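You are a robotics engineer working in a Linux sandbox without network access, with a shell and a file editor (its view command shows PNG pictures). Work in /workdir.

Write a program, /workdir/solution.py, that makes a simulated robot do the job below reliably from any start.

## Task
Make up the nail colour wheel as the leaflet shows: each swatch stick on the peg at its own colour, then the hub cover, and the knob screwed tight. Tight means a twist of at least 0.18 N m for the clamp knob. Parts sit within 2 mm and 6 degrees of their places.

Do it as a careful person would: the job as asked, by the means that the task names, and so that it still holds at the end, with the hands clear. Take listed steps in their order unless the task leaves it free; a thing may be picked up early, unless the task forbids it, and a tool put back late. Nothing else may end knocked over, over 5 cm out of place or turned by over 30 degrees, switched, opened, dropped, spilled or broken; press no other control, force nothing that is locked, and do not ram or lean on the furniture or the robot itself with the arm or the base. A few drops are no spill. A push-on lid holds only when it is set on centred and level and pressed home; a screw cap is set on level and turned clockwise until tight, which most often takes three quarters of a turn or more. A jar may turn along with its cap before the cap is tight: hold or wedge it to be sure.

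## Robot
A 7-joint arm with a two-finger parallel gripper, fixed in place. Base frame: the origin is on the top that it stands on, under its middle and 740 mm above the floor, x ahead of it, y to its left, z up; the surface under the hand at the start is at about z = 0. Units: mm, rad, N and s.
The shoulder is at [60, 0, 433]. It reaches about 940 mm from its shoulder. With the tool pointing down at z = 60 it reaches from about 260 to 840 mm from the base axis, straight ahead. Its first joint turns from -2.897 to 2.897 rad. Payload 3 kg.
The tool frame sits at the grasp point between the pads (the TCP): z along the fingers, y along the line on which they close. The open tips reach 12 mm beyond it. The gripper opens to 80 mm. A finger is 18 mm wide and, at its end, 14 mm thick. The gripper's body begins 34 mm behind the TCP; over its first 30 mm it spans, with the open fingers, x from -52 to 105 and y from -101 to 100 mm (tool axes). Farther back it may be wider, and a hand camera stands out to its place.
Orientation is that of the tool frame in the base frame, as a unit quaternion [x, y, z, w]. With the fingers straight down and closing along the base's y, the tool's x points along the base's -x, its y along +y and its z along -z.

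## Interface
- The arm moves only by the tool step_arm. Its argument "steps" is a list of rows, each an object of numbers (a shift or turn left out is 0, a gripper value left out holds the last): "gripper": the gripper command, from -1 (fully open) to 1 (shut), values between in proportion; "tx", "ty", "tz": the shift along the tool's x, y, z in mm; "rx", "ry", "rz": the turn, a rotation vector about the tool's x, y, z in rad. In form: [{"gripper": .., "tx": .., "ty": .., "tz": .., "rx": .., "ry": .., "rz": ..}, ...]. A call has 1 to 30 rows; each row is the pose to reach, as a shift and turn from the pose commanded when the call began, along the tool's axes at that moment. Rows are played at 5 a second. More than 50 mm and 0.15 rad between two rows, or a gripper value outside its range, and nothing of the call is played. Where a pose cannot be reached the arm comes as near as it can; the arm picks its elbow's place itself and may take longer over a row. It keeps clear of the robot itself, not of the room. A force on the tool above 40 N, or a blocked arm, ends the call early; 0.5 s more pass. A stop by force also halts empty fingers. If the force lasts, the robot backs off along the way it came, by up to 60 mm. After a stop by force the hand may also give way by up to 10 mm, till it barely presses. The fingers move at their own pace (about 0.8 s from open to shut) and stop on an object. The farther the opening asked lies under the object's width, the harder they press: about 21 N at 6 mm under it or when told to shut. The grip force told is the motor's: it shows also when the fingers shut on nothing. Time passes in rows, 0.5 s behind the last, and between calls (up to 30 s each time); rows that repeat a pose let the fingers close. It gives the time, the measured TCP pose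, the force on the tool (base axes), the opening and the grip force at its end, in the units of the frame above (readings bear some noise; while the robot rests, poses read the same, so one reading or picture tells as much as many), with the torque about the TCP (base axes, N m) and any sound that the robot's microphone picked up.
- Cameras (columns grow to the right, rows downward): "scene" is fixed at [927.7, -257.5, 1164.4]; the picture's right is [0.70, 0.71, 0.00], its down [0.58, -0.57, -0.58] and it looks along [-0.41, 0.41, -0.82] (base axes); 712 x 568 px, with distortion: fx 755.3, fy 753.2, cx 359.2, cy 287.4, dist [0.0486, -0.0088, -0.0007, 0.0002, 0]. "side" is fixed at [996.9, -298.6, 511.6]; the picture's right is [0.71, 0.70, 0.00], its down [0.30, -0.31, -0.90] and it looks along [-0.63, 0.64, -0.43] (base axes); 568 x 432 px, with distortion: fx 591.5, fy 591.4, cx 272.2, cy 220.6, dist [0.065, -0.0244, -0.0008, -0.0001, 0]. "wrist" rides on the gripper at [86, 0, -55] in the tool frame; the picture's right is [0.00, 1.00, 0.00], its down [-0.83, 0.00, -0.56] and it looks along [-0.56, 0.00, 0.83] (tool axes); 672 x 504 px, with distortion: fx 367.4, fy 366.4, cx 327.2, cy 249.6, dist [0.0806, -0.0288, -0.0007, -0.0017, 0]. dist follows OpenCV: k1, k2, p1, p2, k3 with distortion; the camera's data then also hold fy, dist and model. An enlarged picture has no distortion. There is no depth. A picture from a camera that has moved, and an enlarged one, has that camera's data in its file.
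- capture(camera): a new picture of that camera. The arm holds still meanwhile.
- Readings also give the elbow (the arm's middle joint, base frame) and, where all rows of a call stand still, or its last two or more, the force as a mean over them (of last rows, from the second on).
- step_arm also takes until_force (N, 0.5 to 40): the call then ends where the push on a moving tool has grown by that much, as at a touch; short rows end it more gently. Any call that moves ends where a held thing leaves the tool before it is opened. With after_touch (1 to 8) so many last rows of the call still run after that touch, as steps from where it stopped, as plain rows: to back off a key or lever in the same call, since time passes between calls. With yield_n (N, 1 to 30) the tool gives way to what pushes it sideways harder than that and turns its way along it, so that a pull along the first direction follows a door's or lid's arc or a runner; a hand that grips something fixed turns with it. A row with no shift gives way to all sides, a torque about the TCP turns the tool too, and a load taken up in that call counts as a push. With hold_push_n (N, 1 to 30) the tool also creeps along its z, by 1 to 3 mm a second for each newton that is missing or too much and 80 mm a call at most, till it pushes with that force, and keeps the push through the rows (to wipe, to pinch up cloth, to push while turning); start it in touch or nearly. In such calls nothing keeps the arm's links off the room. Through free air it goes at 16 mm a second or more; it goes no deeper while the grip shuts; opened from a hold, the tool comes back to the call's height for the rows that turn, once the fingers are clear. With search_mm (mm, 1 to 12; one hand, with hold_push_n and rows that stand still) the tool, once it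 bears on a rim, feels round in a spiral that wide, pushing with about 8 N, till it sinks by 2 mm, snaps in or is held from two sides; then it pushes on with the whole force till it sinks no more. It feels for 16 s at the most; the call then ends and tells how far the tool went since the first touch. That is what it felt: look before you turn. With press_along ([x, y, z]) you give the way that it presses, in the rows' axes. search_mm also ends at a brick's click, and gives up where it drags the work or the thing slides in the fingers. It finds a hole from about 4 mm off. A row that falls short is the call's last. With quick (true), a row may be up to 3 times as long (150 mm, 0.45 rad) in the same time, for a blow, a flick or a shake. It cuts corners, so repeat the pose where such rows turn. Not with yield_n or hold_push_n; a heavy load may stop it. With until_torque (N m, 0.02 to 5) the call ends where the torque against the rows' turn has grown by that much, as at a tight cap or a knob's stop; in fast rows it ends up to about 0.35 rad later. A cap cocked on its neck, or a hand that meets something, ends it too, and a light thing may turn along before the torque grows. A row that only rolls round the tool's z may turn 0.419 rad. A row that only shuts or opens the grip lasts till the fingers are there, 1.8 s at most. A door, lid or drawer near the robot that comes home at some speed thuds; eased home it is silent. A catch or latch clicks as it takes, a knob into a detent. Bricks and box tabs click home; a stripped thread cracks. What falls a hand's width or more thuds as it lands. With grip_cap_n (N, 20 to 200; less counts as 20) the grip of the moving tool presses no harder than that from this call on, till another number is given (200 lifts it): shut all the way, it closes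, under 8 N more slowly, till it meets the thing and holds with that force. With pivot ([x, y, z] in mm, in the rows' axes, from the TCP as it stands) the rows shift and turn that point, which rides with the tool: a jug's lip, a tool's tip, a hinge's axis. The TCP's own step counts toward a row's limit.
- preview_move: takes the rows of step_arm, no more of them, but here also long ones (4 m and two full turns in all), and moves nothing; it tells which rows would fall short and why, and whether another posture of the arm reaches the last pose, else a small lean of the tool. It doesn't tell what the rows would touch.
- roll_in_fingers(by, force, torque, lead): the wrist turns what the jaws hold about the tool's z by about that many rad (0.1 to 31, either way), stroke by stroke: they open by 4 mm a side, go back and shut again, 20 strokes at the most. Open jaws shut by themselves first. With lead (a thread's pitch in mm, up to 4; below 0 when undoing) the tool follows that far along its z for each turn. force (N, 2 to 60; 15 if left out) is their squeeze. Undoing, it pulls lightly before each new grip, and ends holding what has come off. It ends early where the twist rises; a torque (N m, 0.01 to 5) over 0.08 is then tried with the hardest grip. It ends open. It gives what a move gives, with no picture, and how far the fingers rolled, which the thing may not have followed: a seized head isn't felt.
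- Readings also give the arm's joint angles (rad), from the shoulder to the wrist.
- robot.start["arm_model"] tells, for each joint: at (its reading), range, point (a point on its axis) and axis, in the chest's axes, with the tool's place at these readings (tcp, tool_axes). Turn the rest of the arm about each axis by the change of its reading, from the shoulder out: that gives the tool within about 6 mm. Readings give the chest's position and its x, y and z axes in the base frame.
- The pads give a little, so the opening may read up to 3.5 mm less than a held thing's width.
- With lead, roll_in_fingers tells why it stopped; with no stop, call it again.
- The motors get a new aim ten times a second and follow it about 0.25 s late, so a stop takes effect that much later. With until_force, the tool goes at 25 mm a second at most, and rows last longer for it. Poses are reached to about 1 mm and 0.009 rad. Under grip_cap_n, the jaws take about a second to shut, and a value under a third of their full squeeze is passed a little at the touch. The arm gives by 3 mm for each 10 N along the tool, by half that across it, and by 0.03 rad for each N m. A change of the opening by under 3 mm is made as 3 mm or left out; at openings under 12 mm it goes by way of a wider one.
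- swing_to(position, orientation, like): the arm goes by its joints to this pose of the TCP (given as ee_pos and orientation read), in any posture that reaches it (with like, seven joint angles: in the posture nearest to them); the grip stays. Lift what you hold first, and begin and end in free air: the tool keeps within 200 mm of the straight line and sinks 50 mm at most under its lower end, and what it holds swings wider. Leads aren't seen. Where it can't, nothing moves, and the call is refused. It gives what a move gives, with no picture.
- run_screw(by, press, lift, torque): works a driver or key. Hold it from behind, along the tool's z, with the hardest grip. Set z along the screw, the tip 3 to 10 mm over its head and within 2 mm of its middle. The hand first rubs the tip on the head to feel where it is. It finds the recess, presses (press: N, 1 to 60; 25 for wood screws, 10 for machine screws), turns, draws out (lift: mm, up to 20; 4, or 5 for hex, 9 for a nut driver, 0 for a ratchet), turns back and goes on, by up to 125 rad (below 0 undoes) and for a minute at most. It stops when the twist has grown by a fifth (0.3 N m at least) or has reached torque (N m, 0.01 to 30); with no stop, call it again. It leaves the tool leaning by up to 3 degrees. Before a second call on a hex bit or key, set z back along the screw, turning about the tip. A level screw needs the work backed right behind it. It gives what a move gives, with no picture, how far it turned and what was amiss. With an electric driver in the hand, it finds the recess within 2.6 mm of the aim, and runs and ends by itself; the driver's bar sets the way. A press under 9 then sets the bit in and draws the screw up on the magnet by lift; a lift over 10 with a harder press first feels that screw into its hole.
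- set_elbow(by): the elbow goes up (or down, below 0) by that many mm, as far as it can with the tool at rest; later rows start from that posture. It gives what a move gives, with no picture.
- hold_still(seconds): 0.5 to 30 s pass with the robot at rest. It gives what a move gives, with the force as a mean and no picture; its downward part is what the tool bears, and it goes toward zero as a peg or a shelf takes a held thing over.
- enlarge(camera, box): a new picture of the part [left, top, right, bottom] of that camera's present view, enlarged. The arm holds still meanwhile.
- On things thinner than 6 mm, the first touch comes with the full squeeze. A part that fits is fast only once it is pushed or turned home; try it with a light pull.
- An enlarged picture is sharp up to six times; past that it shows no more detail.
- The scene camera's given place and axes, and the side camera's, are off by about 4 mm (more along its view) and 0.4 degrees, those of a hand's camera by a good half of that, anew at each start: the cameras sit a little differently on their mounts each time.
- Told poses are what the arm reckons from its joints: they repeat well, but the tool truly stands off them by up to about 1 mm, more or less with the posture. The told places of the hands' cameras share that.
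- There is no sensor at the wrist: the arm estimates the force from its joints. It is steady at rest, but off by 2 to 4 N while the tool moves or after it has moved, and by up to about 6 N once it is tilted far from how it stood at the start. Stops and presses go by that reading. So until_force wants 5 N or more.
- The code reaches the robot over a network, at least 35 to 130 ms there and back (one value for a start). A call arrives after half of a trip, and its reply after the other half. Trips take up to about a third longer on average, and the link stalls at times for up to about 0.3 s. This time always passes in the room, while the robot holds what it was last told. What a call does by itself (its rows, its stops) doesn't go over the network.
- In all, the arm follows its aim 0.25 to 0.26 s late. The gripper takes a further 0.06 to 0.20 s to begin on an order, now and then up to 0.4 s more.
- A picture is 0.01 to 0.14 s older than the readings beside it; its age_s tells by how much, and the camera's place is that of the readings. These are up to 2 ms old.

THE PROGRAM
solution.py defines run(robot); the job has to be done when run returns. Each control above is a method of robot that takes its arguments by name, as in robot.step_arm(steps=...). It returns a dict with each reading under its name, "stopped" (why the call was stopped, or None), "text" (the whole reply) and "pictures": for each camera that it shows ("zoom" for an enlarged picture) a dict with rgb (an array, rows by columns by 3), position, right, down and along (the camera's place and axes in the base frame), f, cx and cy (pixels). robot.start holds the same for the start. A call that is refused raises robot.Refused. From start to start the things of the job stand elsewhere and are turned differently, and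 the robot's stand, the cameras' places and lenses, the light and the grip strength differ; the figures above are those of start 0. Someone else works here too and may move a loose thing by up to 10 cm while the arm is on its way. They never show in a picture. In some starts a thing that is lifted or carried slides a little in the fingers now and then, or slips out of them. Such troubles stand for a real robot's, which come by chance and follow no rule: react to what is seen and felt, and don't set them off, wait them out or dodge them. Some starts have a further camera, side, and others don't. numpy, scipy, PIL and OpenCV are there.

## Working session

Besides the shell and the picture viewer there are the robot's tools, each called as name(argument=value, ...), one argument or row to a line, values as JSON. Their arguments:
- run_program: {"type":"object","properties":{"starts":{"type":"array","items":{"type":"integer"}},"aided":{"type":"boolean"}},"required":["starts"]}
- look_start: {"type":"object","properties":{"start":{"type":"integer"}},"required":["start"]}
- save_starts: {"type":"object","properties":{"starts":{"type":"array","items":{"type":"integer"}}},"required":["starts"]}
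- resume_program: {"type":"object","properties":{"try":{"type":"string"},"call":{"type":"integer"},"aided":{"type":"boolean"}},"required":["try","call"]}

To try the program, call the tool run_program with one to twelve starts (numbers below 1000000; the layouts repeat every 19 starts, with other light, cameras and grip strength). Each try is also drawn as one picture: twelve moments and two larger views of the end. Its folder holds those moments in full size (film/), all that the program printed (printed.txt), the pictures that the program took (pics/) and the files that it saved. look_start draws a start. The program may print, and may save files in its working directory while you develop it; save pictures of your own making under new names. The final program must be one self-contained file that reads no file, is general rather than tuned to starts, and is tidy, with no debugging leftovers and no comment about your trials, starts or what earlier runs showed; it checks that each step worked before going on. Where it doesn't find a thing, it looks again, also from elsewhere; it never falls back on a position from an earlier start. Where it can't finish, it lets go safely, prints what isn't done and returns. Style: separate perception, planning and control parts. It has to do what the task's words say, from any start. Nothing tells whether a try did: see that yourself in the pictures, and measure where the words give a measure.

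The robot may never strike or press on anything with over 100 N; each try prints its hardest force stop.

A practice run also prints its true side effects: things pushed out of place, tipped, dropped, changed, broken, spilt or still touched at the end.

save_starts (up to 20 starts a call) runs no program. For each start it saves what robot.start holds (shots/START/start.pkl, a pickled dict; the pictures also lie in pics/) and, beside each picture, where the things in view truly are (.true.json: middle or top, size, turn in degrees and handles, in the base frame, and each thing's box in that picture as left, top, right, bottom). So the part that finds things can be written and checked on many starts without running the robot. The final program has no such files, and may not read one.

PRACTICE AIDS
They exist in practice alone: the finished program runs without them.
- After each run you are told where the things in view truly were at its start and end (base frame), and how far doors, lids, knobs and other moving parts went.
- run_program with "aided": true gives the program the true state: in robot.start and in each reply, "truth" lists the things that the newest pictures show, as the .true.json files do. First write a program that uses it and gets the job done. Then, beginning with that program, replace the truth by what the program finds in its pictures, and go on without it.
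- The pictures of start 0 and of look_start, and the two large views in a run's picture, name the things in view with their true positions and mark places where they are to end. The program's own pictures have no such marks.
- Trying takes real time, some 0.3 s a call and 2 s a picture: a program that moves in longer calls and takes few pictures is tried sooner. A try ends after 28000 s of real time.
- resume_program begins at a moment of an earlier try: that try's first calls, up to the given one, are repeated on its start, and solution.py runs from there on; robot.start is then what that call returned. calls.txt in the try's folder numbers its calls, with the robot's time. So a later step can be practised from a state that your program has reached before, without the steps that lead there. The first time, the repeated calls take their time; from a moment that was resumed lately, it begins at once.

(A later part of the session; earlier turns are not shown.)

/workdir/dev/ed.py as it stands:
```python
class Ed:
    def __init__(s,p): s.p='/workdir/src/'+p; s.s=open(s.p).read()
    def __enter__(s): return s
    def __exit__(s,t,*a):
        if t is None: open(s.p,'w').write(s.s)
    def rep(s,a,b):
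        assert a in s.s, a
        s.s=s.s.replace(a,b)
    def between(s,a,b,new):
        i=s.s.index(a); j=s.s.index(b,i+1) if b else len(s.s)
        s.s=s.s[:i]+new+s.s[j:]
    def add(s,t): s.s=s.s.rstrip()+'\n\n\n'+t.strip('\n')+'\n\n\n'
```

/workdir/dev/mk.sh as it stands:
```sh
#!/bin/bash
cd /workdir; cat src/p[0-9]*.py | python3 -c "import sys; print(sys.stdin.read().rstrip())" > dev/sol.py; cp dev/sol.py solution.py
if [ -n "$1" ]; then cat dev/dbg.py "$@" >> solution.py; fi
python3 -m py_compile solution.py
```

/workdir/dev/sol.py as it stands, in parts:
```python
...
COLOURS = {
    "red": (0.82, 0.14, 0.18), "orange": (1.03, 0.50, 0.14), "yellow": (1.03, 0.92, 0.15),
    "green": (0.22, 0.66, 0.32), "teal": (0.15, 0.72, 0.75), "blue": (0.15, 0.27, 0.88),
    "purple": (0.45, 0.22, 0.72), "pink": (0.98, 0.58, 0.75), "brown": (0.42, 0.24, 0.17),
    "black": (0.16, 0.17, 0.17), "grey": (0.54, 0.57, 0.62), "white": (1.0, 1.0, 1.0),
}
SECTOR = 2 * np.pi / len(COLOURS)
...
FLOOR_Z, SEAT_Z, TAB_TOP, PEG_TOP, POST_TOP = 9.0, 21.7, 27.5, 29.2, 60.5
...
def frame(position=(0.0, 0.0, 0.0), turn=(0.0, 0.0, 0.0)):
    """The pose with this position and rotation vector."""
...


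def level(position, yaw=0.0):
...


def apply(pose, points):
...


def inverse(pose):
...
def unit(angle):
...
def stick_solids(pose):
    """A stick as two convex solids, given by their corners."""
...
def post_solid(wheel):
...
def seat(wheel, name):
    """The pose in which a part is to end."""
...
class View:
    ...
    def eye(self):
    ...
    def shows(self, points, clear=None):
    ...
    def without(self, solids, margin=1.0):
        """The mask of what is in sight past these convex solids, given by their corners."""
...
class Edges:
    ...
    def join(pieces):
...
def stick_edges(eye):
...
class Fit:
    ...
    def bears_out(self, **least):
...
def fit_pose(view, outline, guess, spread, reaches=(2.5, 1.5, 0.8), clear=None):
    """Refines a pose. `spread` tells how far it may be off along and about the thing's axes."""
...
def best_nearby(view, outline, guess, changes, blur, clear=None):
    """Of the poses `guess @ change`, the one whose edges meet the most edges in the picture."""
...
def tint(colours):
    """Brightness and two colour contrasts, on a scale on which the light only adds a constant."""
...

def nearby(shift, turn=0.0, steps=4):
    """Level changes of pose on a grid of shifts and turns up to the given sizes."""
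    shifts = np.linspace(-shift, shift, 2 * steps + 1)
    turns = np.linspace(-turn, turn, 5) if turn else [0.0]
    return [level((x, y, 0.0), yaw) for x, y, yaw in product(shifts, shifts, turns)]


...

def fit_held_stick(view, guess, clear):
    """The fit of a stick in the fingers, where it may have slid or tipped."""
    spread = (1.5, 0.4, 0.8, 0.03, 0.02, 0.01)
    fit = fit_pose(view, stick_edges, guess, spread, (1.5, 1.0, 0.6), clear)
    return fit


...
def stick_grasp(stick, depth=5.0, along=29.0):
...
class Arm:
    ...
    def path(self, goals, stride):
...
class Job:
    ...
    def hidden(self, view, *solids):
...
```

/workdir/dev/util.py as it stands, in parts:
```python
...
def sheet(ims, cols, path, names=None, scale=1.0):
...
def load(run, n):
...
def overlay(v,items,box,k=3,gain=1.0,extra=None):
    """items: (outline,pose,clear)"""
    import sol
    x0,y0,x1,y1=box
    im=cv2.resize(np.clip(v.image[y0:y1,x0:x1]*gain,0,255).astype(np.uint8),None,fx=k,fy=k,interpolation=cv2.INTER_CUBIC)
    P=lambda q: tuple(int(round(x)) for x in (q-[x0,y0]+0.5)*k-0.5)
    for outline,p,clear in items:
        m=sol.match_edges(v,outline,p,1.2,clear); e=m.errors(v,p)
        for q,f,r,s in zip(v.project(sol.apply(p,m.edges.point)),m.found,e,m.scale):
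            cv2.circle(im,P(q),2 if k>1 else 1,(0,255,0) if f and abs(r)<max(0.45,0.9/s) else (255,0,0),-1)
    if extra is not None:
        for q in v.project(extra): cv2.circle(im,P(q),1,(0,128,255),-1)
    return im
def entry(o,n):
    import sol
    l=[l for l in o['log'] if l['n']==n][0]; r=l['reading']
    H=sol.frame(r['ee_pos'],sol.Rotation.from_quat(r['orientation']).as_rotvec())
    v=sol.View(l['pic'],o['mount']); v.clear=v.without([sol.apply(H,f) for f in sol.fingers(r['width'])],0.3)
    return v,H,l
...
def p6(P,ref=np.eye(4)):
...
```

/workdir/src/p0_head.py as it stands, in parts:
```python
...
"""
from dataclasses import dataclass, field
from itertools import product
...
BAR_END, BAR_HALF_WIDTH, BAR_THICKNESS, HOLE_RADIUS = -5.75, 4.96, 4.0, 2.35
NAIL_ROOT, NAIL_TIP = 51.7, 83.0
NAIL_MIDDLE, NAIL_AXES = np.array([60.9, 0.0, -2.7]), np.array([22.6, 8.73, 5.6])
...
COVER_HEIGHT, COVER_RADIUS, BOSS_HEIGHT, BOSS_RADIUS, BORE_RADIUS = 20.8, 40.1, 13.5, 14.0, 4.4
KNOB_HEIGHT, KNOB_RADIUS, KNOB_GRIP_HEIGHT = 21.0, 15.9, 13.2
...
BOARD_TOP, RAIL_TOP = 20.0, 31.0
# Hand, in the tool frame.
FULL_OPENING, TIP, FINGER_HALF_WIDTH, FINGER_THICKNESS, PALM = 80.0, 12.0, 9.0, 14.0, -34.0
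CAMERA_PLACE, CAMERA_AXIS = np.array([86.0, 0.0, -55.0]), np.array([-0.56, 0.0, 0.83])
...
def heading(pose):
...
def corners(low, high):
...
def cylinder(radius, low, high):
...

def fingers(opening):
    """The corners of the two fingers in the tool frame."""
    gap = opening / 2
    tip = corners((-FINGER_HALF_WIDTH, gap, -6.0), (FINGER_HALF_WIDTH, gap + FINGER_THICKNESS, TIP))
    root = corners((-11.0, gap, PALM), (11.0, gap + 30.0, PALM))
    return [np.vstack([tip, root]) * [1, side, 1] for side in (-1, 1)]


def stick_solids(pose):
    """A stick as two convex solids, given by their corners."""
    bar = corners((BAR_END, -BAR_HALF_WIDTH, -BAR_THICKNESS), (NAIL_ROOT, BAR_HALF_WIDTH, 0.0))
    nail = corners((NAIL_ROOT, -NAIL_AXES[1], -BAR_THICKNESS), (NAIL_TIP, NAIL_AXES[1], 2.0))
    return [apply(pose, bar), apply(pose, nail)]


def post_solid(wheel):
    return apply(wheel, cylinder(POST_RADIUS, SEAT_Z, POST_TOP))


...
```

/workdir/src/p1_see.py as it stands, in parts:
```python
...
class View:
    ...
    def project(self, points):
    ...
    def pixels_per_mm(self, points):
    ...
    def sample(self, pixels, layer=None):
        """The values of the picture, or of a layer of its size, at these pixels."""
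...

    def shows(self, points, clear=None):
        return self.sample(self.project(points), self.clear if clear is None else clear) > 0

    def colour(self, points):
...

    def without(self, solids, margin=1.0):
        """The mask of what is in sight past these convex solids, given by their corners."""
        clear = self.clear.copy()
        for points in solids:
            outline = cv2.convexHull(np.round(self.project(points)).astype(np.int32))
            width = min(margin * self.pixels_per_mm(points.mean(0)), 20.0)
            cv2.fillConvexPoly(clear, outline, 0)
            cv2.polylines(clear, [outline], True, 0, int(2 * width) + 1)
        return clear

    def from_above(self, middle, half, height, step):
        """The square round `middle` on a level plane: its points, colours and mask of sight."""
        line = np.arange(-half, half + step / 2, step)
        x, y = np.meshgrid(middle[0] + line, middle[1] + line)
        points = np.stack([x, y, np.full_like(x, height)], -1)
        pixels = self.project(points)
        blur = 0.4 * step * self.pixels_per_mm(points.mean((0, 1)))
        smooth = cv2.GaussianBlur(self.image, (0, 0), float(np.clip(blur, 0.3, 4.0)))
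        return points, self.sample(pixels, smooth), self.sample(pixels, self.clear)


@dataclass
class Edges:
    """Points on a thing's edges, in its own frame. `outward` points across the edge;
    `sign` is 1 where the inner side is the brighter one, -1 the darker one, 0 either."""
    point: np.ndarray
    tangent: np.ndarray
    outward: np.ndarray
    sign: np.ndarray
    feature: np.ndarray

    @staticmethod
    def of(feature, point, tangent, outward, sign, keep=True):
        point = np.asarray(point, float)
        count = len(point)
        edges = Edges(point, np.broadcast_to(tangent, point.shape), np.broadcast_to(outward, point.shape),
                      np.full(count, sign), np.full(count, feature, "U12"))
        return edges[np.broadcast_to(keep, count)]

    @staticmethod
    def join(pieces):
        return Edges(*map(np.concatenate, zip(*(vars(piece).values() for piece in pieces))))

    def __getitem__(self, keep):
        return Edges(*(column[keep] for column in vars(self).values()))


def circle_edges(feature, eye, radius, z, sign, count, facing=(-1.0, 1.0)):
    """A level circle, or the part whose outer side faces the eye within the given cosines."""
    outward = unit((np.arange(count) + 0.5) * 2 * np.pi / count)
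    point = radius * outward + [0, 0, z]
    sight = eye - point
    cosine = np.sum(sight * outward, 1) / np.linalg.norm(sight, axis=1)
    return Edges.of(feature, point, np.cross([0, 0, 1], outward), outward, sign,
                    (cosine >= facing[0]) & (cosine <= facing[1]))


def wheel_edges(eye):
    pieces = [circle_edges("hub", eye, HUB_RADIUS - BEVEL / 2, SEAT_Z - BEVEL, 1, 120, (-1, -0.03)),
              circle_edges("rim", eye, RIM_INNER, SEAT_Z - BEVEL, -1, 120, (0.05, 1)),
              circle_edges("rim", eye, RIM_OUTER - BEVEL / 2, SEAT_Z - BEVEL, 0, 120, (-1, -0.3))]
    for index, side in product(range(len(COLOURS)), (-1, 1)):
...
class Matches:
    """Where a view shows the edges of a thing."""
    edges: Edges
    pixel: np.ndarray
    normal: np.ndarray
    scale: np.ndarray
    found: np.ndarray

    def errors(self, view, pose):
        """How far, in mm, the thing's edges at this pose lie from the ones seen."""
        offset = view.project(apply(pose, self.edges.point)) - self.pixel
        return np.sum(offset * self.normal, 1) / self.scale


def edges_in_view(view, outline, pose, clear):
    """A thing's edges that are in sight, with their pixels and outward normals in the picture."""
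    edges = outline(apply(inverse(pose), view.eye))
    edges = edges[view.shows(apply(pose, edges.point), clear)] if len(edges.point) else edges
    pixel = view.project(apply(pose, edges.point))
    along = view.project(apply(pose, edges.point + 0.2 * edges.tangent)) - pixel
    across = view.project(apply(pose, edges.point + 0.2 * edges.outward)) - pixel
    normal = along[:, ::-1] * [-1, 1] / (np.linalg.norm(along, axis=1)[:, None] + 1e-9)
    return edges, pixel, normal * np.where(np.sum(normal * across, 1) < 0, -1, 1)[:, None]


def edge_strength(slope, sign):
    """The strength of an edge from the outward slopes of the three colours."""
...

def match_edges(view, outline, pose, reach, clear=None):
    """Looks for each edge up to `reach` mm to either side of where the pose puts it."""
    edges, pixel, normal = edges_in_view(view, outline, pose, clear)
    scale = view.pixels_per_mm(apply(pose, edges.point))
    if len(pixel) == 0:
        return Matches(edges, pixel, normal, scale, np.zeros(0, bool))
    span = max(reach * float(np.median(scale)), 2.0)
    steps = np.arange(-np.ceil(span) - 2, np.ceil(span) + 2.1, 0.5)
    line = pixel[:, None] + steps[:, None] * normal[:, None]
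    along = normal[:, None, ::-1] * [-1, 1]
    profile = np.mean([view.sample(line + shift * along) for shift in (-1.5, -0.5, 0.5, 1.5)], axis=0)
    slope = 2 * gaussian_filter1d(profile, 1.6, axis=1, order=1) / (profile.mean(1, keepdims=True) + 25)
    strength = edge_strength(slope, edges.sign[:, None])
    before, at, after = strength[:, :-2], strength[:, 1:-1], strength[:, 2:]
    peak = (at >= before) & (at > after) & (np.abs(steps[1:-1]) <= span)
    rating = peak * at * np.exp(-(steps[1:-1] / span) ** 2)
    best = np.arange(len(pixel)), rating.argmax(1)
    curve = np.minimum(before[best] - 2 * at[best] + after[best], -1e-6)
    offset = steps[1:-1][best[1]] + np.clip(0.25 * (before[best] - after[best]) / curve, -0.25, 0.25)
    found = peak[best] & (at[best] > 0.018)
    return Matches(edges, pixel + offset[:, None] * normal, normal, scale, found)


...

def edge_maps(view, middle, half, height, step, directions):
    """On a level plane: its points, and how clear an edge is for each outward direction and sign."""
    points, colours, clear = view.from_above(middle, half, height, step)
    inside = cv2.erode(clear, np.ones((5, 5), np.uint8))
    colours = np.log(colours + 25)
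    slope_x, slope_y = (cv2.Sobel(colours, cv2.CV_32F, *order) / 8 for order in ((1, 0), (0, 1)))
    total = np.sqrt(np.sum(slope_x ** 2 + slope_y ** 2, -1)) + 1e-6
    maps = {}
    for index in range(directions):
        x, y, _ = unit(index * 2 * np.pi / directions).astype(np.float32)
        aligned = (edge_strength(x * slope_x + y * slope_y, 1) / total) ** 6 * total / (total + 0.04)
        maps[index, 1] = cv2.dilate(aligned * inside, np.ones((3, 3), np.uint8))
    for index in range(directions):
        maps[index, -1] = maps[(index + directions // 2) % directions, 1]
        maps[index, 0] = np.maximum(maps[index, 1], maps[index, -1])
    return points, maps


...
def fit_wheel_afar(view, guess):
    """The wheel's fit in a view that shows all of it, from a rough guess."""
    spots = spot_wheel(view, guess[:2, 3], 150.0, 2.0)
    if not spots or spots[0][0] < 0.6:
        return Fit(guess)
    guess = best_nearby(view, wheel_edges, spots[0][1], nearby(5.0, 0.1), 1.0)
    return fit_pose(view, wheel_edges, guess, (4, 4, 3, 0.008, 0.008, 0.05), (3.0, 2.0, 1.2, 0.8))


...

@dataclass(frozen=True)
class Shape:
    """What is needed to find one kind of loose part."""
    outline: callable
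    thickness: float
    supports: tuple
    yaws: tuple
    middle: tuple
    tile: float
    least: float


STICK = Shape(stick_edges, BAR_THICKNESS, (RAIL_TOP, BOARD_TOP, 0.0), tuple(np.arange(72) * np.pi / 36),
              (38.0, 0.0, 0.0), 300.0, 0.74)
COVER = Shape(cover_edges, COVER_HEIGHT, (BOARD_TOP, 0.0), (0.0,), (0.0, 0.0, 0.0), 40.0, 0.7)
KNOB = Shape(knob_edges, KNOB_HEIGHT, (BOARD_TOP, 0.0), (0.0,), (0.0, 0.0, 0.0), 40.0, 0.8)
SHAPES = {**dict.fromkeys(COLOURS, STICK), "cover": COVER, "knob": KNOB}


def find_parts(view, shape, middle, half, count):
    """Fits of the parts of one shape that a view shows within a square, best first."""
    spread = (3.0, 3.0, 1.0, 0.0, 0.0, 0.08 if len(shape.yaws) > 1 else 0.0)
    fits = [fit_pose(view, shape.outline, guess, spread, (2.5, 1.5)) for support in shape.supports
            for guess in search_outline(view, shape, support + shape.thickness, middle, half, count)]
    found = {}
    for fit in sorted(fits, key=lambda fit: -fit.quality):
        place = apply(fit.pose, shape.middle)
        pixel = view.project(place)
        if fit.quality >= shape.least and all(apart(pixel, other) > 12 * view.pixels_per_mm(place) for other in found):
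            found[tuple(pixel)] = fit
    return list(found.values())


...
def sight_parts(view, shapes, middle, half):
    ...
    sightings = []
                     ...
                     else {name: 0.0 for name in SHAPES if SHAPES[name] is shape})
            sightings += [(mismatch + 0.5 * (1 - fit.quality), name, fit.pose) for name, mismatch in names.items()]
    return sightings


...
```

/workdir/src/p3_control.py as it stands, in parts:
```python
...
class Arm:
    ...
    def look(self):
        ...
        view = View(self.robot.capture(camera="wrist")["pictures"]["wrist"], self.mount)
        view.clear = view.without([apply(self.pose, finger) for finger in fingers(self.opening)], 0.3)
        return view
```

View /workdir/dev/a.png

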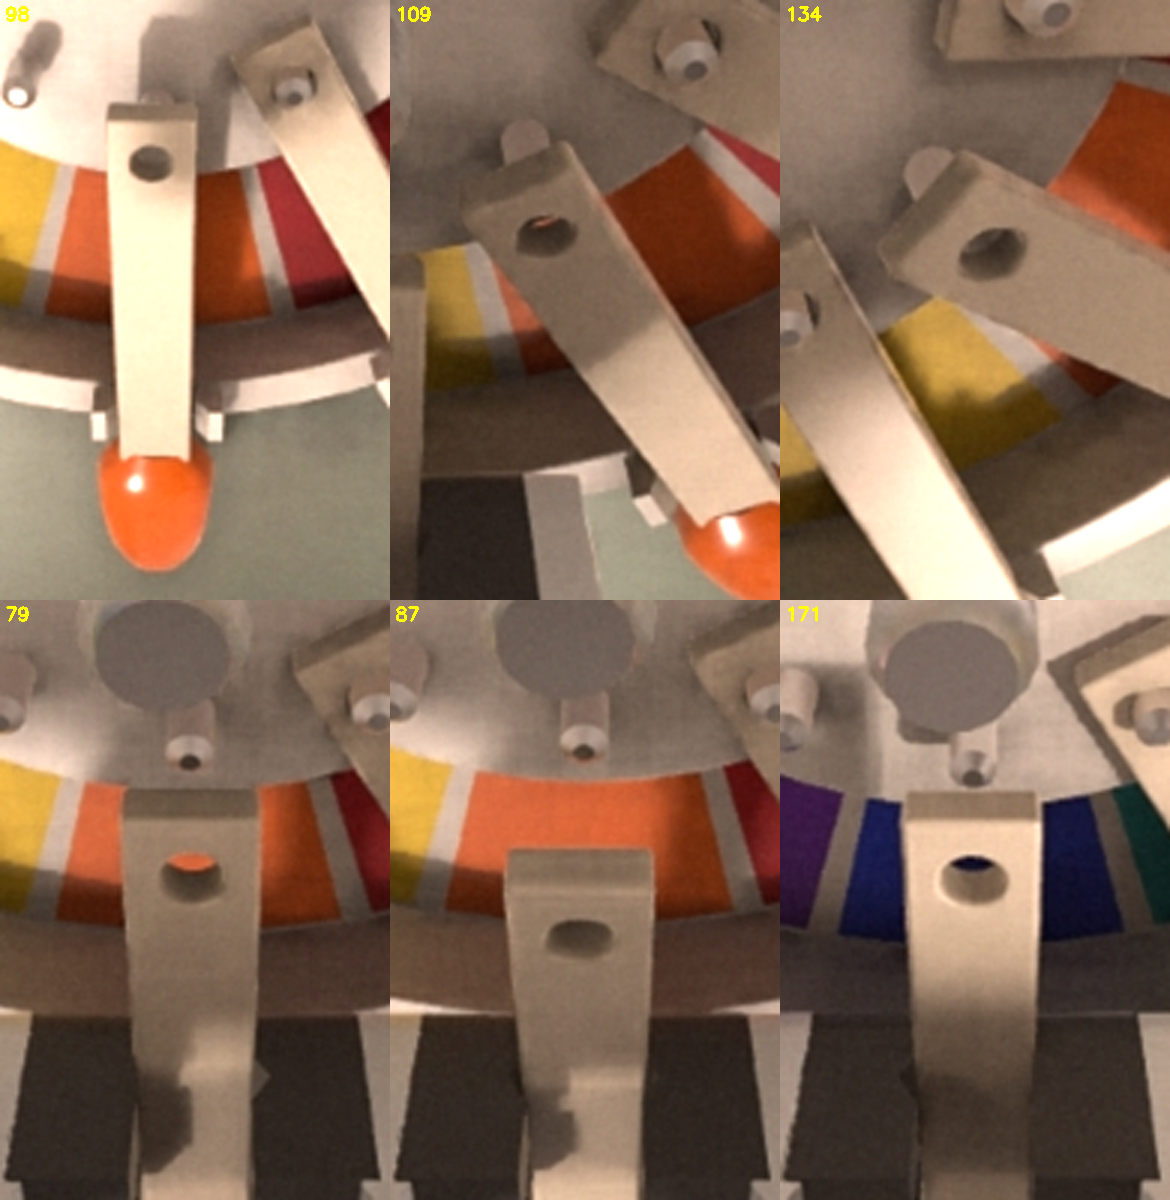

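```bash
cd /workdir && python3 - <<'E'
import sys; sys.path.insert(0,'dev')
from ed import Ed
with Ed('p1_see.py') as e:
    e.rep('''



def nearby(''','''


def nearby(''')
    e.between('def fit_held_stick(','', '''def colours_agree(view, wheel, clear):
    """Whether the colours in sight fit this turn of the wheel better than any other."""
    seen = {}
    for index in range(len(COLOURS)):
        points = apply(wheel, [radius * unit(-index * SECTOR + side) + [0, 0, FLOOR_Z]
                               for radius in np.arange(50.0, 68.0, 3.0) for side in (-0.18, -0.15, 0.15, 0.18)])
        colour = view.colour(points[view.shows(points, clear)]) if view.shows(points, clear).any() else None
        if colour is not None:
            seen[index] = tint(colour / max(np.percentile(view.image, 90), 1.0))
    if len(seen) < 3:
        return False
    paints = tint(list(COLOURS.values()))
    unlike = [np.var(np.array(list(seen.values())) - np.roll(paints, turn, axis=0)[list(seen)], axis=0).sum()
              for turn in range(len(COLOURS))]
    return np.argmin(unlike) == 0


def track_wheel(view, guess, hidden):
    """The wheel's pose near a guess, or None. `hidden` gives, for a pose, the solids that cover the wheel."""
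    for shift in (0.0, 5.0, 14.0):
        clear = view.without(hidden(guess))
        pose = best_nearby(view, wheel_edges, guess, nearby(shift, shift / 150, 6), shift / 7, clear) if shift else guess
        fit = fit_pose(view, wheel_edges, pose, (2.0, 2.0, 0.5, 0.002, 0.002, 0.02), (2.0, 1.2, 0.7),
                       view.without(hidden(pose)))
        if fit.bears_out(divider=0.6, rim=0.45) and colours_agree(view, fit.pose, view.without(hidden(fit.pose))):
            return fit
    return None


def fit_held_stick(view, hand, held, clear):
    """The fit of a stick in the fingers, where it may have slid or tipped, or None."""
    spread = (1.5, 0.4, 0.8, 0.03, 0.02, 0.01)
    fit = fit_pose(view, stick_edges, hand @ held, spread, (1.5, 1.0, 0.6), clear)
    if not fit.bears_out(hole=0.75, side=0.8, end=0.5):
        slides = [frame((x, 0, z)) for x, z in product(np.arange(-9.0, 9.1, 1.0), np.arange(-4.0, 7.1, 1.0))]
        for tip in np.arange(-0.45, 0.46, 0.075):
            tipped = hand @ frame((0, 0, 6.0)) @ frame(turn=(0, tip, 0)) @ frame((0, 0, -6.0)) @ held
            guess = best_nearby(view, stick_edges, tipped, slides, 0.5, clear)
            other = fit_pose(view, stick_edges, guess, (1.5, 0.4, 1.5, 0.03, 0.04, 0.01), (1.0, 0.6), clear)
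            fit = max(fit, other, key=lambda fit: sum(fit.support.get(name, 0) for name in ("hole", "side", "end")))
    return fit


def seated_edges(eye):
    edges = stick_edges(eye)
    return edges[np.isin(edges.feature, ("nail", "root", "side"))]


def fit_seated(view, place, clear):
    return fit_pose(view, seated_edges, place, (0.4, 0.4, 0.2, 0.0, 0.0, 0.01), (1.2, 0.7), clear)


''')
E
dev/mk.sh; cd dev; cat > t_b.py <<'E'
import pickle, numpy as np, cv2, sol, time
from sol import *
from util import *
o=pickle.load(open('../runs/011_start13/out.pkl','rb'))
seq=dict(red=([43,47,52,56,61],67),orange=([79,83,87,92],98),yellow=([109,114,119],125),green=([134],140),teal=([153],159),blue=([171],178),purple=([189],196),pink=([207],214),brown=([227],234),black=([243],250),grey=([263],270),white=([281],288))
wheel=level((453,334,0),np.radians(-93)); done=[]
S=lambda f: "None" if f is None else " ".join(f"{k[:3]}:{v:.2f}" for k,v in f.support.items())
nominal=inverse(stick_grasp(np.eye(4),4.0))
for name,(hov,chk) in seq.items():
    for n in hov:
        v,H,l=entry(o,n); t=time.time()
        f=fit_held_stick(v,H,nominal,v.without([post_solid(wheel)]))
        hid=lambda w:[post_solid(w),*stick_solids(f.pose),*[s for d in done for s in stick_solids(seat(w,d))]]
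        w=track_wheel(v,wheel,hid)
        print(name,n,p6(f.pose,H@nominal),S(f),'| W',w and p6(w.pose,wheel)[:20],S(w),round(time.time()-t,1))
        if w: wheel=w.pose
    done.append(name)
    v,H,l=entry(o,chk)
    w=track_wheel(v,wheel,lambda w:[post_solid(w),*[s for d in done for s in stick_solids(seat(w,d))]])
    if w: wheel=w.pose
    f=fit_seated(v,seat(wheel,name),v.without([post_solid(wheel)]))
    print('   seated',p6(f.pose,seat(wheel,name))[:20],S(f),'| W',S(w))
E
python3 t_b.py
```

```text
red 43 [0.58 0.58 0.3 ] [-0.34 -0.06 -0.39] end:1.00 hol:1.00 nai:0.89 roo:1.00 sid:1.00 | W [0.28 0.77 0.03] [-0 div:0.89 hub:1.00 rim:0.74 0.1
red 47 [-7.89  0.1   8.59] [-0.52 12.76 -0.2 ] end:0.80 hol:0.71 nai:0.38 roo:1.00 sid:0.50 | W [ 0.18 -0.03  0.02]  div:0.88 hub:1.00 rim:0.82 0.3
red 52 [0.79 0.65 0.9 ] [-0.08  0.63 -0.13] end:1.00 hol:1.00 nai:1.00 roo:1.00 sid:1.00 | W [ 0.19  0.06 -0.06]  div:0.89 hub:0.99 rim:0.77 0.1
red 56 [ 5.84  0.23 -3.78] [ -0.05 -25.55  -0.03] end:1.00 hol:0.79 sid:0.50 | W [ 0.86 -0.14 -0.01]  div:0.89 hub:0.99 rim:0.82 0.2
red 61 [1.45 0.5  1.33] [-0.58  0.83 -0.3 ] end:1.00 hol:1.00 nai:0.89 roo:1.00 sid:1.00 | W [ 0.65 -0.8  -0.08]  div:0.88 hub:1.00 rim:0.77 0.2
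   seated [ 0.01  0.28 -0.01]  nai:0.22 roo:1.00 sid:1.00 | W div:0.88 hub:1.00 rim:0.86
orange 79 [-0.95  0.74  1.19] [ 0.17  9.23 -0.12] end:0.60 hol:0.86 nai:0.12 roo:0.20 sid:0.91 | W [0.25 0.09 0.03] [-0 div:0.88 hub:0.97 rim:0.78 0.2
orange 83 [-0.51  0.63  0.35] [ 0.08  0.58 -0.1 ] end:1.00 hol:0.93 nai:1.00 roo:1.00 sid:1.00 | W [ 0.1  -0.17  0.08]  div:0.88 hub:0.99 rim:0.86 0.1
orange 87 [0.87 0.68 4.84] [-0.07  8.7  -0.17] end:1.00 hol:1.00 nai:1.00 roo:1.00 sid:1.00 | W [ 0.06 -0.16 -0.  ]  div:0.88 hub:0.99 rim:0.85 0.2
orange 92 [0.17 0.76 5.05] [-0.06  8.26 -0.19] end:1.00 hol:1.00 nai:1.00 roo:1.00 sid:1.00 | W [ 0.88  0.52 -0.18]  div:0.88 hub:0.97 rim:0.81 0.2
   seated [ 0.15 -0.22  0.04]  nai:0.30 roo:0.00 sid:0.79 | W div:0.87 hub:1.00 rim:0.81
yellow 109 [-0.3   0.43  0.31] [-0.05  0.13 -0.13] end:0.60 hol:1.00 nai:1.00 roo:1.00 sid:1.00 | W [ 0.06 -0.33 -0.37]  div:0.86 hub:0.91 rim:0.75 0.1
yellow 114 [1.76 0.56 0.35] [-0.44  0.58 -0.42] end:1.00 hol:1.00 nai:1.00 roo:1.00 sid:1.00 | W [ 0.51 -0.58  0.1 ]  div:0.86 hub:0.93 rim:0.81 0.2
yellow 119 [-2.59  0.47  5.81] [ 0.43 12.27 -0.09] end:1.00 hol:0.93 nai:0.56 roo:1.00 sid:1.00 | W [0.39 0.18 0.04] [0. div:0.86 hub:0.90 rim:0.88 0.2
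   seated [-0.03  0.31 -0.13]  nai:0.91 roo:1.00 sid:0.82 | W div:0.87 hub:0.97 rim:0.79
green 134 [0.18 0.28 0.8 ] [-0.31 -0.37 -0.16] end:1.00 hol:1.00 nai:1.00 roo:1.00 sid:1.00 | W [-0.08 -0.12  0.1 ]  div:0.90 hub:0.98 rim:0.78 0.1
   seated [-0.32  0.25 -0.14]  nai:1.00 roo:1.00 sid:1.00 | W div:0.93 hub:1.00 rim:0.79
teal 153 [-1.46  0.17 -0.33] [-0.03  0.18 -0.1 ] end:0.60 hol:1.00 nai:0.89 roo:0.80 sid:1.00 | W [ 0.06 -0.23 -0.28]  div:0.97 hub:0.96 rim:0.76 0.1
   seated [-0.09  0.3  -0.07]  nai:0.83 roo:1.00 sid:1.00 | W div:0.99 hub:1.00 rim:0.79
blue 171 [-1.28  0.07  0.26] [ 0.06  0.25 -0.16] end:0.60 hol:1.00 nai:1.00 roo:1.00 sid:1.00 | W [-0.12  0.02 -0.12]  div:0.99 hub:1.00 rim:0.88 0.1
   seated [-0.36 -0.23 -0.11]  nai:0.48 roo:1.00 sid:1.00 | W div:1.00 hub:1.00 rim:0.83
purple 189 [ 0.37 -0.1   0.73] [-0.05 -0.52 -0.42] end:0.60 hol:1.00 nai:0.89 roo:1.00 sid:1.00 | W [-0.3  -0.02  0.19]  div:1.00 hub:0.96 rim:0.81 0.1
   seated [-0.18 -0.34  0.  ]  nai:0.65 roo:1.00 sid:1.00 | W div:0.99 hub:1.00 rim:0.86
pink 207 [ 0.06 -0.16 -0.57] [-0.07 -0.22 -0.17] end:1.00 hol:1.00 nai:1.00 roo:1.00 sid:1.00 | W [-0.18 -0.06 -0.38]  div:0.91 hub:1.00 rim:0.94 0.1
   seated [-0.22  0.24 -0.07]  nai:1.00 roo:1.00 sid:1.00 | W div:0.93 hub:1.00 rim:0.83
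brown 227 [ 0.7  -0.33  0.34] [-0.05 -0.3  -0.18] end:1.00 hol:1.00 nai:1.00 roo:1.00 sid:1.00 | W [-0.05 -0.04  0.06]  div:0.83 hub:1.00 rim:0.88 0.1
   seated [-0.05  0.17  0.  ]  nai:0.48 roo:1.00 sid:1.00 | W div:0.85 hub:1.00 rim:0.84
black 243 [ 0.15 -0.16  0.4 ] [-0.22 -0.27 -0.  ] end:1.00 hol:1.00 nai:1.00 roo:1.00 sid:1.00 | W [-0.1   0.04  0.06]  div:0.84 hub:1.00 rim:0.97 0.1
   seated [ 0.12 -0.04  0.05]  nai:0.70 roo:1.00 sid:1.00 | W div:0.86 hub:1.00 rim:0.84
grey 263 [ 1.34 -0.28  0.13] [-0.17 -0.35 -0.02] end:1.00 hol:1.00 nai:1.00 roo:1.00 sid:1.00 | W [-0.13 -0.23  0.09]  div:0.85 hub:1.00 rim:0.86 0.1
   seated [0.06 0.01 0.09] [-0 nai:0.91 roo:1.00 sid:1.00 | W div:0.86 hub:0.97 rim:0.86
white 281 [-0.27  0.11 -0.96] [-0.12  0.18 -0.04] end:1.00 hol:1.00 nai:1.00 roo:1.00 sid:1.00 | W [-0.27  0.11  0.01]  div:0.87 hub:0.96 rim:0.85 0.1
   seated [-0.14  0.12 -0.07]  nai:1.00 roo:1.00 sid:1.00 | W div:0.88 hub:0.97 rim:0.85
```

```bash
cd /workdir/dev; cat > t_c.py <<'E'
import pickle, numpy as np, cv2, sol, time
from sol import *
from util import *
o=pickle.load(open('../runs/011_start13/out.pkl','rb'))
ims=[]
for name,n,w in [('red',67,(452.2,332,-93)),('blue',178,(450,333,-93)),('brown',234,(448,331,-93))]:
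    v,H,l=entry(o,n); i=list(COLOURS).index(name); done=list(COLOURS)[:i+1]
    wheel=track_wheel(v,level((*w[:2],0),np.radians(w[2])),lambda w:[post_solid(w),*[s for d in done for s in stick_solids(seat(w,d))]]).pose
    f=fit_seated(v,seat(wheel,name),None)
    ims.append(overlay(v,[(seated_edges,f.pose,None)],(270,150,400,360),3,1.3))
nominal=inverse(stick_grasp(np.eye(4),4.0))
for n in (47,79,119):
    v,H,l=entry(o,n)
    f=fit_pose(v,stick_edges,H@nominal@frame((0.5,0.5,0.8)),(1.5, 0.4, 0.8, 0.03, 0.02, 0.01),(1.5,1,0.6))
    ims.append(overlay(v,[(stick_edges,f.pose,None)],(255,270,385,504),3,1.3))
sheet(ims,3,'a.png')
E
python3 t_c.py
```

```text
(no output)
```

View /workdir/dev/a.png

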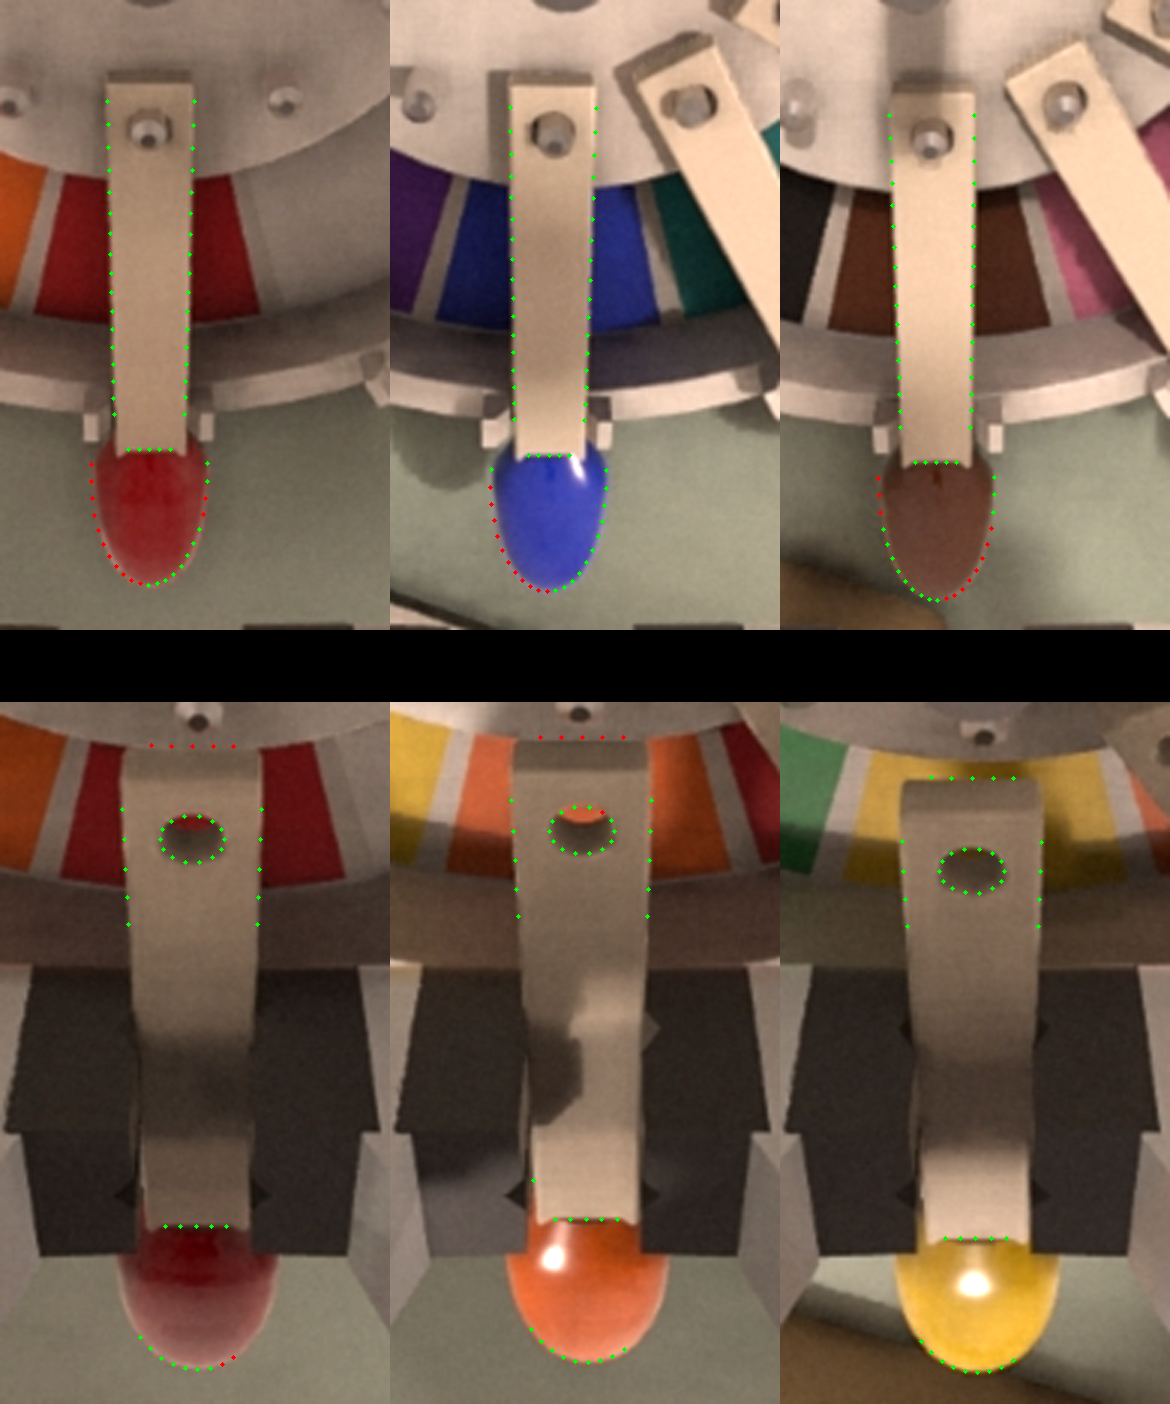

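```bash
cd /workdir && cp -r src src_v1 && python3 - <<'E'
import sys; sys.path.insert(0,'dev')
from ed import Ed
with Ed('p0_head.py') as e:
    e.rep('from dataclasses import','from copy import copy\nfrom dataclasses import')
    e.between('def stick_solids(','def post_solid(','''def solids(name, pose):
    """A part as convex solids, given by their corners."""
    if name == "cover":
        pieces = [cylinder(COVER_RADIUS, -COVER_HEIGHT, -BOSS_HEIGHT), cylinder(BOSS_RADIUS, -BOSS_HEIGHT, 0.0)]
    elif name == "knob":
        pieces = [cylinder(KNOB_RADIUS, -KNOB_HEIGHT, 0.0)]
    else:
        pieces = [corners((BAR_END, -BAR_HALF_WIDTH, -BAR_THICKNESS), (NAIL_ROOT, BAR_HALF_WIDTH, 0.0)),
                  corners((NAIL_ROOT, -NAIL_AXES[1], -BAR_THICKNESS), (NAIL_TIP, NAIL_AXES[1], 2.0))]
    return [apply(pose, piece) for piece in pieces]


''')
with Ed('p1_see.py') as e:
    e.rep('''    def shows(self, points, clear=None):
        return self.sample(self.project(points), self.clear if clear is None else clear) > 0
''','''    def shows(self, points):
        return self.sample(self.project(points), self.clear) > 0
''')
    e.between('    def without(','    def from_above(','''    def without(self, bodies, margin=1.0):
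        """This view with what lies behind some convex solids masked out."""
        view = copy(self)
        view.clear = self.clear.copy()
        for points in bodies:
            outline = cv2.convexHull(np.round(self.project(points)).astype(np.int32))
            width = min(margin * self.pixels_per_mm(points.mean(0)), 20.0)
            cv2.fillConvexPoly(view.clear, outline, 0)
            cv2.polylines(view.clear, [outline], True, 0, int(2 * width) + 1)
        return view

''')
    e.rep('''    edges: Edges
    pixel: np.ndarray''','''    view: View
    edges: Edges
    pixel: np.ndarray''')
    e.rep('def errors(self, view, pose):','def errors(self, pose):')
    e.rep('offset = view.project(apply(pose, self.edges.point))','offset = self.view.project(apply(pose, self.edges.point))')
    e.rep('def edges_in_view(view, outline, pose, clear):','def edges_in_view(view, outline, pose):')
    e.rep('view.shows(apply(pose, edges.point), clear)','view.shows(apply(pose, edges.point))')
    e.rep('def match_edges(view, outline, pose, reach, clear=None):','def match_edges(view, outline, pose, reach):')
    e.rep('edges_in_view(view, outline, pose, clear)','edges_in_view(view, outline, pose)')
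    e.rep('Matches(edges, ','Matches(view, edges, ')
    e.between('@dataclass\nclass Fit:','def edge_maps(','''@dataclass
class Fit:
    """A fitted pose. Of its edges, the share `in_sight` could be looked for; of those, the pictures
    bear out the share `quality` in all, and `support` by feature."""
    pose: np.ndarray
    quality: float = 0.0
    in_sight: float = 0.0
    support: dict = field(default_factory=dict)

    @property
    def rating(self):
        return self.quality * min(1.0, self.in_sight / 0.8)

    def bears_out(self, **least):
        return all(self.support.get(feature, 0.0) >= share for feature, share in least.items())


def judge(views, outline, pose):
    """How well some views bear a pose out."""
    features, good, total = [], [], 0
    for view in views:
        matches = match_edges(view, outline, pose, 1.2)
        slack = np.maximum(np.where(matches.edges.feature == "nail", 0.75, 0.45), 0.9 / matches.scale)
        features.append(matches.edges.feature)
        good.append(matches.found & (np.abs(matches.errors(pose)) < slack))
        total += len(outline(apply(inverse(pose), view.eye)).point)
    features, good = np.concatenate(features), np.concatenate(good)
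    if len(good) < 8:
        return Fit(pose)
    names, counts = np.unique(features, return_counts=True)
    shares = [float(good[features == name].mean()) for name in names]
    return Fit(pose, float(np.average(shares, weights=counts ** 0.5)), len(good) / total,
               dict(zip(map(str, names), shares)))


def fit_pose(views, outline, guess, spread, reaches=(2.5, 1.5, 0.8)):
    """Refines a pose. `spread` tells how far it may be off along and about the thing's axes."""
    spread = np.array(spread, float)
    free = np.flatnonzero(spread)

    def moved(values):
        change = np.zeros(6)
        change[free] = values * spread[free]
        return guess @ frame(change[:3], change[3:])

    def errors(values):
        pose = moved(values)
        return np.concatenate([matches.errors(pose) for matches in matched])

    values = np.zeros(len(free))
    for reach in reaches:
        matched = [match_edges(view, outline, moved(values), reach) for view in views]
        found = np.concatenate([matches.found for matches in matched])
        if found.sum() < 8:
            return Fit(guess)
        noise = np.maximum(0.2 * reach, 0.3 / np.concatenate([matches.scale for matches in matched]))
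        for _ in range(5):
            error = errors(values)
            slopes = np.column_stack([errors(values + 1e-3 * step) - error for step in np.eye(len(free))]) / 1e-3
            weight = found / (noise ** 2 + error ** 2) / 3
            values = values - np.linalg.solve(slopes.T @ (weight[:, None] * slopes) + np.eye(len(free)),
                                              slopes.T @ (weight * error) + values)
    return judge(views, outline, moved(values))


def best_nearby(view, outline, guess, changes, blur):
    """Of the poses `guess @ change`, the one whose edges meet the most edges in the picture."""
    edges, _, normal = edges_in_view(view, outline, guess)
    if len(normal) < 8:
        return guess
    sigma = max(blur * view.pixels_per_mm(guess[:3, 3]), 1.0)
    smooth = cv2.GaussianBlur(np.log(view.image + 25), (0, 0), sigma)
    poses = guess @ np.array(changes)
    pixels = view.project(edges.point @ poses[:, :3, :3].transpose(0, 2, 1) + poses[:, None, :3, 3])
    slope = view.sample(pixels + sigma * normal, smooth) - view.sample(pixels - sigma * normal, smooth)
    strength = edge_strength(slope, edges.sign) * (view.sample(pixels, view.clear) > 0)
    weight = np.array([np.sum(edges.feature == name) for name in edges.feature]) ** -0.5
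    return poses[np.argmax((strength / (strength + 0.25)) @ weight)]


''')
    e.rep('return fit_pose(view, wheel_edges, guess, (4,','return fit_pose([view], wheel_edges, guess, (4,')
    e.rep('fits = [fit_pose(view, shape.outline','fits = [fit_pose([view], shape.outline')
    e.rep('key=lambda fit: -fit.quality):','key=lambda fit: -fit.rating):')
    e.rep('if fit.quality >= shape.least and','if fit.rating >= shape.least and')
    e.rep('0.5 * (1 - fit.quality)','0.5 * (1 - fit.rating)')
    e.between('def colours_agree(','', '''def colours_agree(view, wheel):
    """Whether the colours in sight fit this turn of the wheel better than any other."""
    white, seen = max(np.percentile(view.image, 90), 1.0), {}
    for index in range(len(COLOURS)):
        colour = view.colour(apply(wheel, [radius * unit(side - index * SECTOR) + [0, 0, FLOOR_Z] for radius, side
                                           in product(np.arange(50.0, 68.0, 3.0), (-0.18, -0.15, 0.15, 0.18))]))
        if colour is not None:
            seen[index] = tint(colour / white)
    if len(seen) < 3:
        return False
    paints = tint(list(COLOURS.values()))
    unlike = [np.var(np.array(list(seen.values())) - np.roll(paints, turn, axis=0)[list(seen)], axis=0).sum()
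              for turn in range(len(COLOURS))]
    return np.argmin(unlike) == 0


def past_parts(view, wheel, seated):
    """The view without the wheel's post and the parts that are on the wheel."""
    return view.without([post_solid(wheel), *(solid for name in seated for solid in solids(name, seat(wheel, name)))])


def track_wheel(view, guess, seated):
    """The wheel's pose near a guess, or None."""
    for shift in (0.0, 5.0, 14.0):
        pose = best_nearby(past_parts(view, guess, seated), wheel_edges, guess,
                           nearby(shift, shift / 150, 6 if shift else 0), shift / 7)
        fit = fit_pose([past_parts(view, pose, seated)], wheel_edges, pose,
                       (2.0, 2.0, 0.5, 0.002, 0.002, 0.02), (2.0, 1.2, 0.7))
        if fit.bears_out(divider=0.6, rim=0.45) and colours_agree(past_parts(view, fit.pose, seated), fit.pose):
            return level(fit.pose[:3, 3], heading(fit.pose))
    return None


def fit_held(view, shape, hand, held):
    """The fit of a part in the fingers, where it may have slid or tipped."""
    fit = fit_pose([view], shape.outline, hand @ held, shape.play, (1.5, 1.0, 0.6))
    if fit.quality < 0.8:
        slides = [frame((x, 0, z)) for x, z in product(np.arange(-12.0, 12.1), np.arange(-8.0, 7.1))]
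        for tip in sorted(np.linspace(-0.6, 0.6, 17), key=abs):
            guess = best_nearby(view, shape.outline, hand @ tipped(held, tip), slides, 0.5)
            other = fit_pose([view], shape.outline, guess, shape.play, (1.0, 0.6))
            fit = other if other.quality > fit.quality + 0.02 else fit
    return fit


def seated_stick_edges(eye):
    edges = stick_edges(eye)
    return edges[np.isin(edges.feature, ("nail", "root", "side"))]


def fit_seated(views, name, wheel):
    """How well some views bear out that a part is in its seat."""
    outline = seated_stick_edges if name in COLOURS else SHAPES[name].outline
    return fit_pose(views, outline, seat(wheel, name), (0.4, 0.4, 0.3, 0.0, 0.0, 0.01), (1.2, 0.7))


''')
    e.between('@dataclass(frozen=True)\nclass Shape','def find_parts(','''@dataclass(frozen=True)
class Shape:
    """What is needed to find one kind of loose part."""
    outline: callable
    thickness: float
    supports: tuple = (BOARD_TOP, 0.0)
    yaws: tuple = (0.0,)
    middle: tuple = (0.0, 0.0, 0.0)
    tile: float = 40.0
    least: float = 0.74
    play: tuple = (1.5, 0.5, 1.0, 0.01, 0.02, 0.0)


STICK = Shape(stick_edges, BAR_THICKNESS, supports=(RAIL_TOP, BOARD_TOP, 0.0), yaws=tuple(np.arange(72) * np.pi / 36),
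              middle=(38.0, 0.0, 0.0), tile=300.0, play=(1.5, 0.5, 1.0, 0.03, 0.03, 0.01))
COVER = Shape(cover_edges, COVER_HEIGHT, least=0.7)
KNOB = Shape(knob_edges, KNOB_HEIGHT, least=0.8)
SHAPES = {**dict.fromkeys(COLOURS, STICK), "cover": COVER, "knob": KNOB}


''')
with Ed('p0_head.py') as e:
    e.rep('''def fingers(opening):''','''def tipped(held, angle):
    """A pose in the tool frame, turned about the line between the pads' middles."""
    return frame((0, 0, PAD)) @ frame(turn=(0, angle, 0)) @ frame((0, 0, -PAD)) @ held


def fingers(opening):''')
    e.rep('FULL_OPENING, TIP, FINGER_HALF_WIDTH, FINGER_THICKNESS, PALM = 80.0, 12.0, 9.0, 14.0, -34.0','FULL_OPENING, TIP, PAD, PALM, FINGER_HALF_WIDTH, FINGER_THICKNESS = 80.0, 12.0, 6.0, -34.0, 9.0, 14.0')
with Ed('p3_control.py') as e:
    e.rep('''        view.clear = view.without([apply(self.pose, finger) for finger in fingers(self.opening)], 0.3)
        return view
''','''        return view.without([apply(self.pose, finger) for finger in fingers(self.opening)], 0.3)
''')
s=open('dev/util.py').read()
s=s.replace("m=sol.match_edges(v,outline,p,1.2,clear); e=m.errors(v,p)","m=sol.match_edges(v if clear is None else clear,outline,p,1.2); e=m.errors(p)")
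s=s.replace("v.clear=v.without(","v=v.without(")
open('dev/util.py','w').write(s)
E
dev/mk.sh; cd dev; python3 - <<'E'
s=open('t_b.py').read()
s=s.replace("fit_held_stick(v,H,nominal,v.without([post_solid(wheel)]))","fit_held(v.without([post_solid(wheel)]),STICK,H,nominal)")
s=s[:s.index("        hid=")]+'''        w=track_wheel(v.without(solids(name,f.pose)),wheel,done)
        print(name,n,p6(f.pose,H@nominal),round(f.quality,2),round(f.in_sight,2),w is not None,round(time.time()-t,1))
        if w is not None: wheel=w
    done.append(name)
    v,H,l=entry(o,chk)
    wheel=track_wheel(v,wheel,done)
    f=fit_seated([v.without([post_solid(wheel)])],name,wheel)
    print('   seated',round(f.quality,2),S(f))
'''
open('t_b.py','w').write(s)
E
python3 t_b.py
```

```text
red 43 [0.51 0.6  0.37] [-0.34 -0.02 -0.4 ] 1.0 0.51 True 0.1
red 47 [0.01 0.36 0.7 ] [0.41 0.11 0.18] 0.84 0.53 True 0.1
red 52 [0.5  0.69 1.21] [-0.07  0.77 -0.14] 1.0 0.52 True 0.0
red 56 [ 3.49  0.37 -1.6 ] [ 0.11 -7.78 -0.18] 0.8 0.4 True 0.3
red 61 [1.75 0.54 1.01] [-0.56  0.67 -0.31] 1.0 0.51 True 0.3
   seated 0.83 nai:1.00 roo:0.00 sid:1.00
orange 79 [-0.34  0.79  0.22] [-0.04  0.09 -0.25] 0.83 0.54 True 0.0
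orange 83 [-0.77  0.67  0.61] [-0.02  0.69 -0.12] 0.98 0.54 True 0.0
orange 87 [0.92 0.69 4.79] [-0.08  8.68 -0.19] 1.0 0.49 True 0.3
orange 92 [0.22 0.77 5.  ] [-0.08  8.24 -0.2 ] 1.0 0.48 True 0.3
   seated 0.48 nai:0.35 roo:0.00 sid:0.76
yellow 109 [-0.37  0.44  0.38] [-0.04  0.16 -0.13] 0.97 0.53 True 0.0
yellow 114 [2.02 0.57 0.07] [-0.46  0.45 -0.43] 1.0 0.51 True 0.3
yellow 119 [2.94 0.33 0.23] [-0.46  0.59 -0.1 ] 0.97 0.51 True 0.3
   seated 0.92 nai:1.00 roo:1.00 sid:0.82
green 134 [0.05 0.3  0.94] [-0.32 -0.3  -0.17] 1.0 0.51 True 0.0
   seated 1.0 nai:1.00 roo:1.00 sid:1.00
teal 153 [-1.42  0.17 -0.37] [-0.06  0.16 -0.1 ] 0.91 0.53 True 0.0
   seated 1.0 nai:1.00 roo:1.00 sid:1.00
blue 171 [-1.35  0.07  0.33] [ 0.06  0.28 -0.16] 0.94 0.53 True 0.0
   seated 1.0 nai:1.00 roo:1.00 sid:1.00
purple 189 [ 0.26 -0.1   0.83] [-0.05 -0.48 -0.42] 0.94 0.51 True 0.0
   seated 0.92 nai:0.78 roo:1.00 sid:1.00
pink 207 [ 0.19 -0.17 -0.7 ] [-0.06 -0.27 -0.17] 1.0 0.53 True 0.0
   seated 1.0 nai:1.00 roo:1.00 sid:1.00
brown 227 [ 0.64 -0.34  0.41] [-0.07 -0.27 -0.18] 1.0 0.51 True 0.0
   seated 0.97 nai:0.91 roo:1.00 sid:1.00
black 243 [ 0.1  -0.16  0.46] [-0.23 -0.25 -0.  ] 1.0 0.54 True 0.0
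   seated 0.95 nai:0.87 roo:1.00 sid:1.00
grey 263 [ 1.35 -0.29  0.12] [-0.16 -0.35 -0.02] 1.0 0.51 True 0.1
   seated 1.0 nai:1.00 roo:1.00 sid:1.00
white 281 [-0.07  0.1  -1.18] [-0.14  0.09 -0.04] 1.0 0.53 True 0.1
   seated 1.0 nai:1.00 roo:1.00 sid:1.00
```

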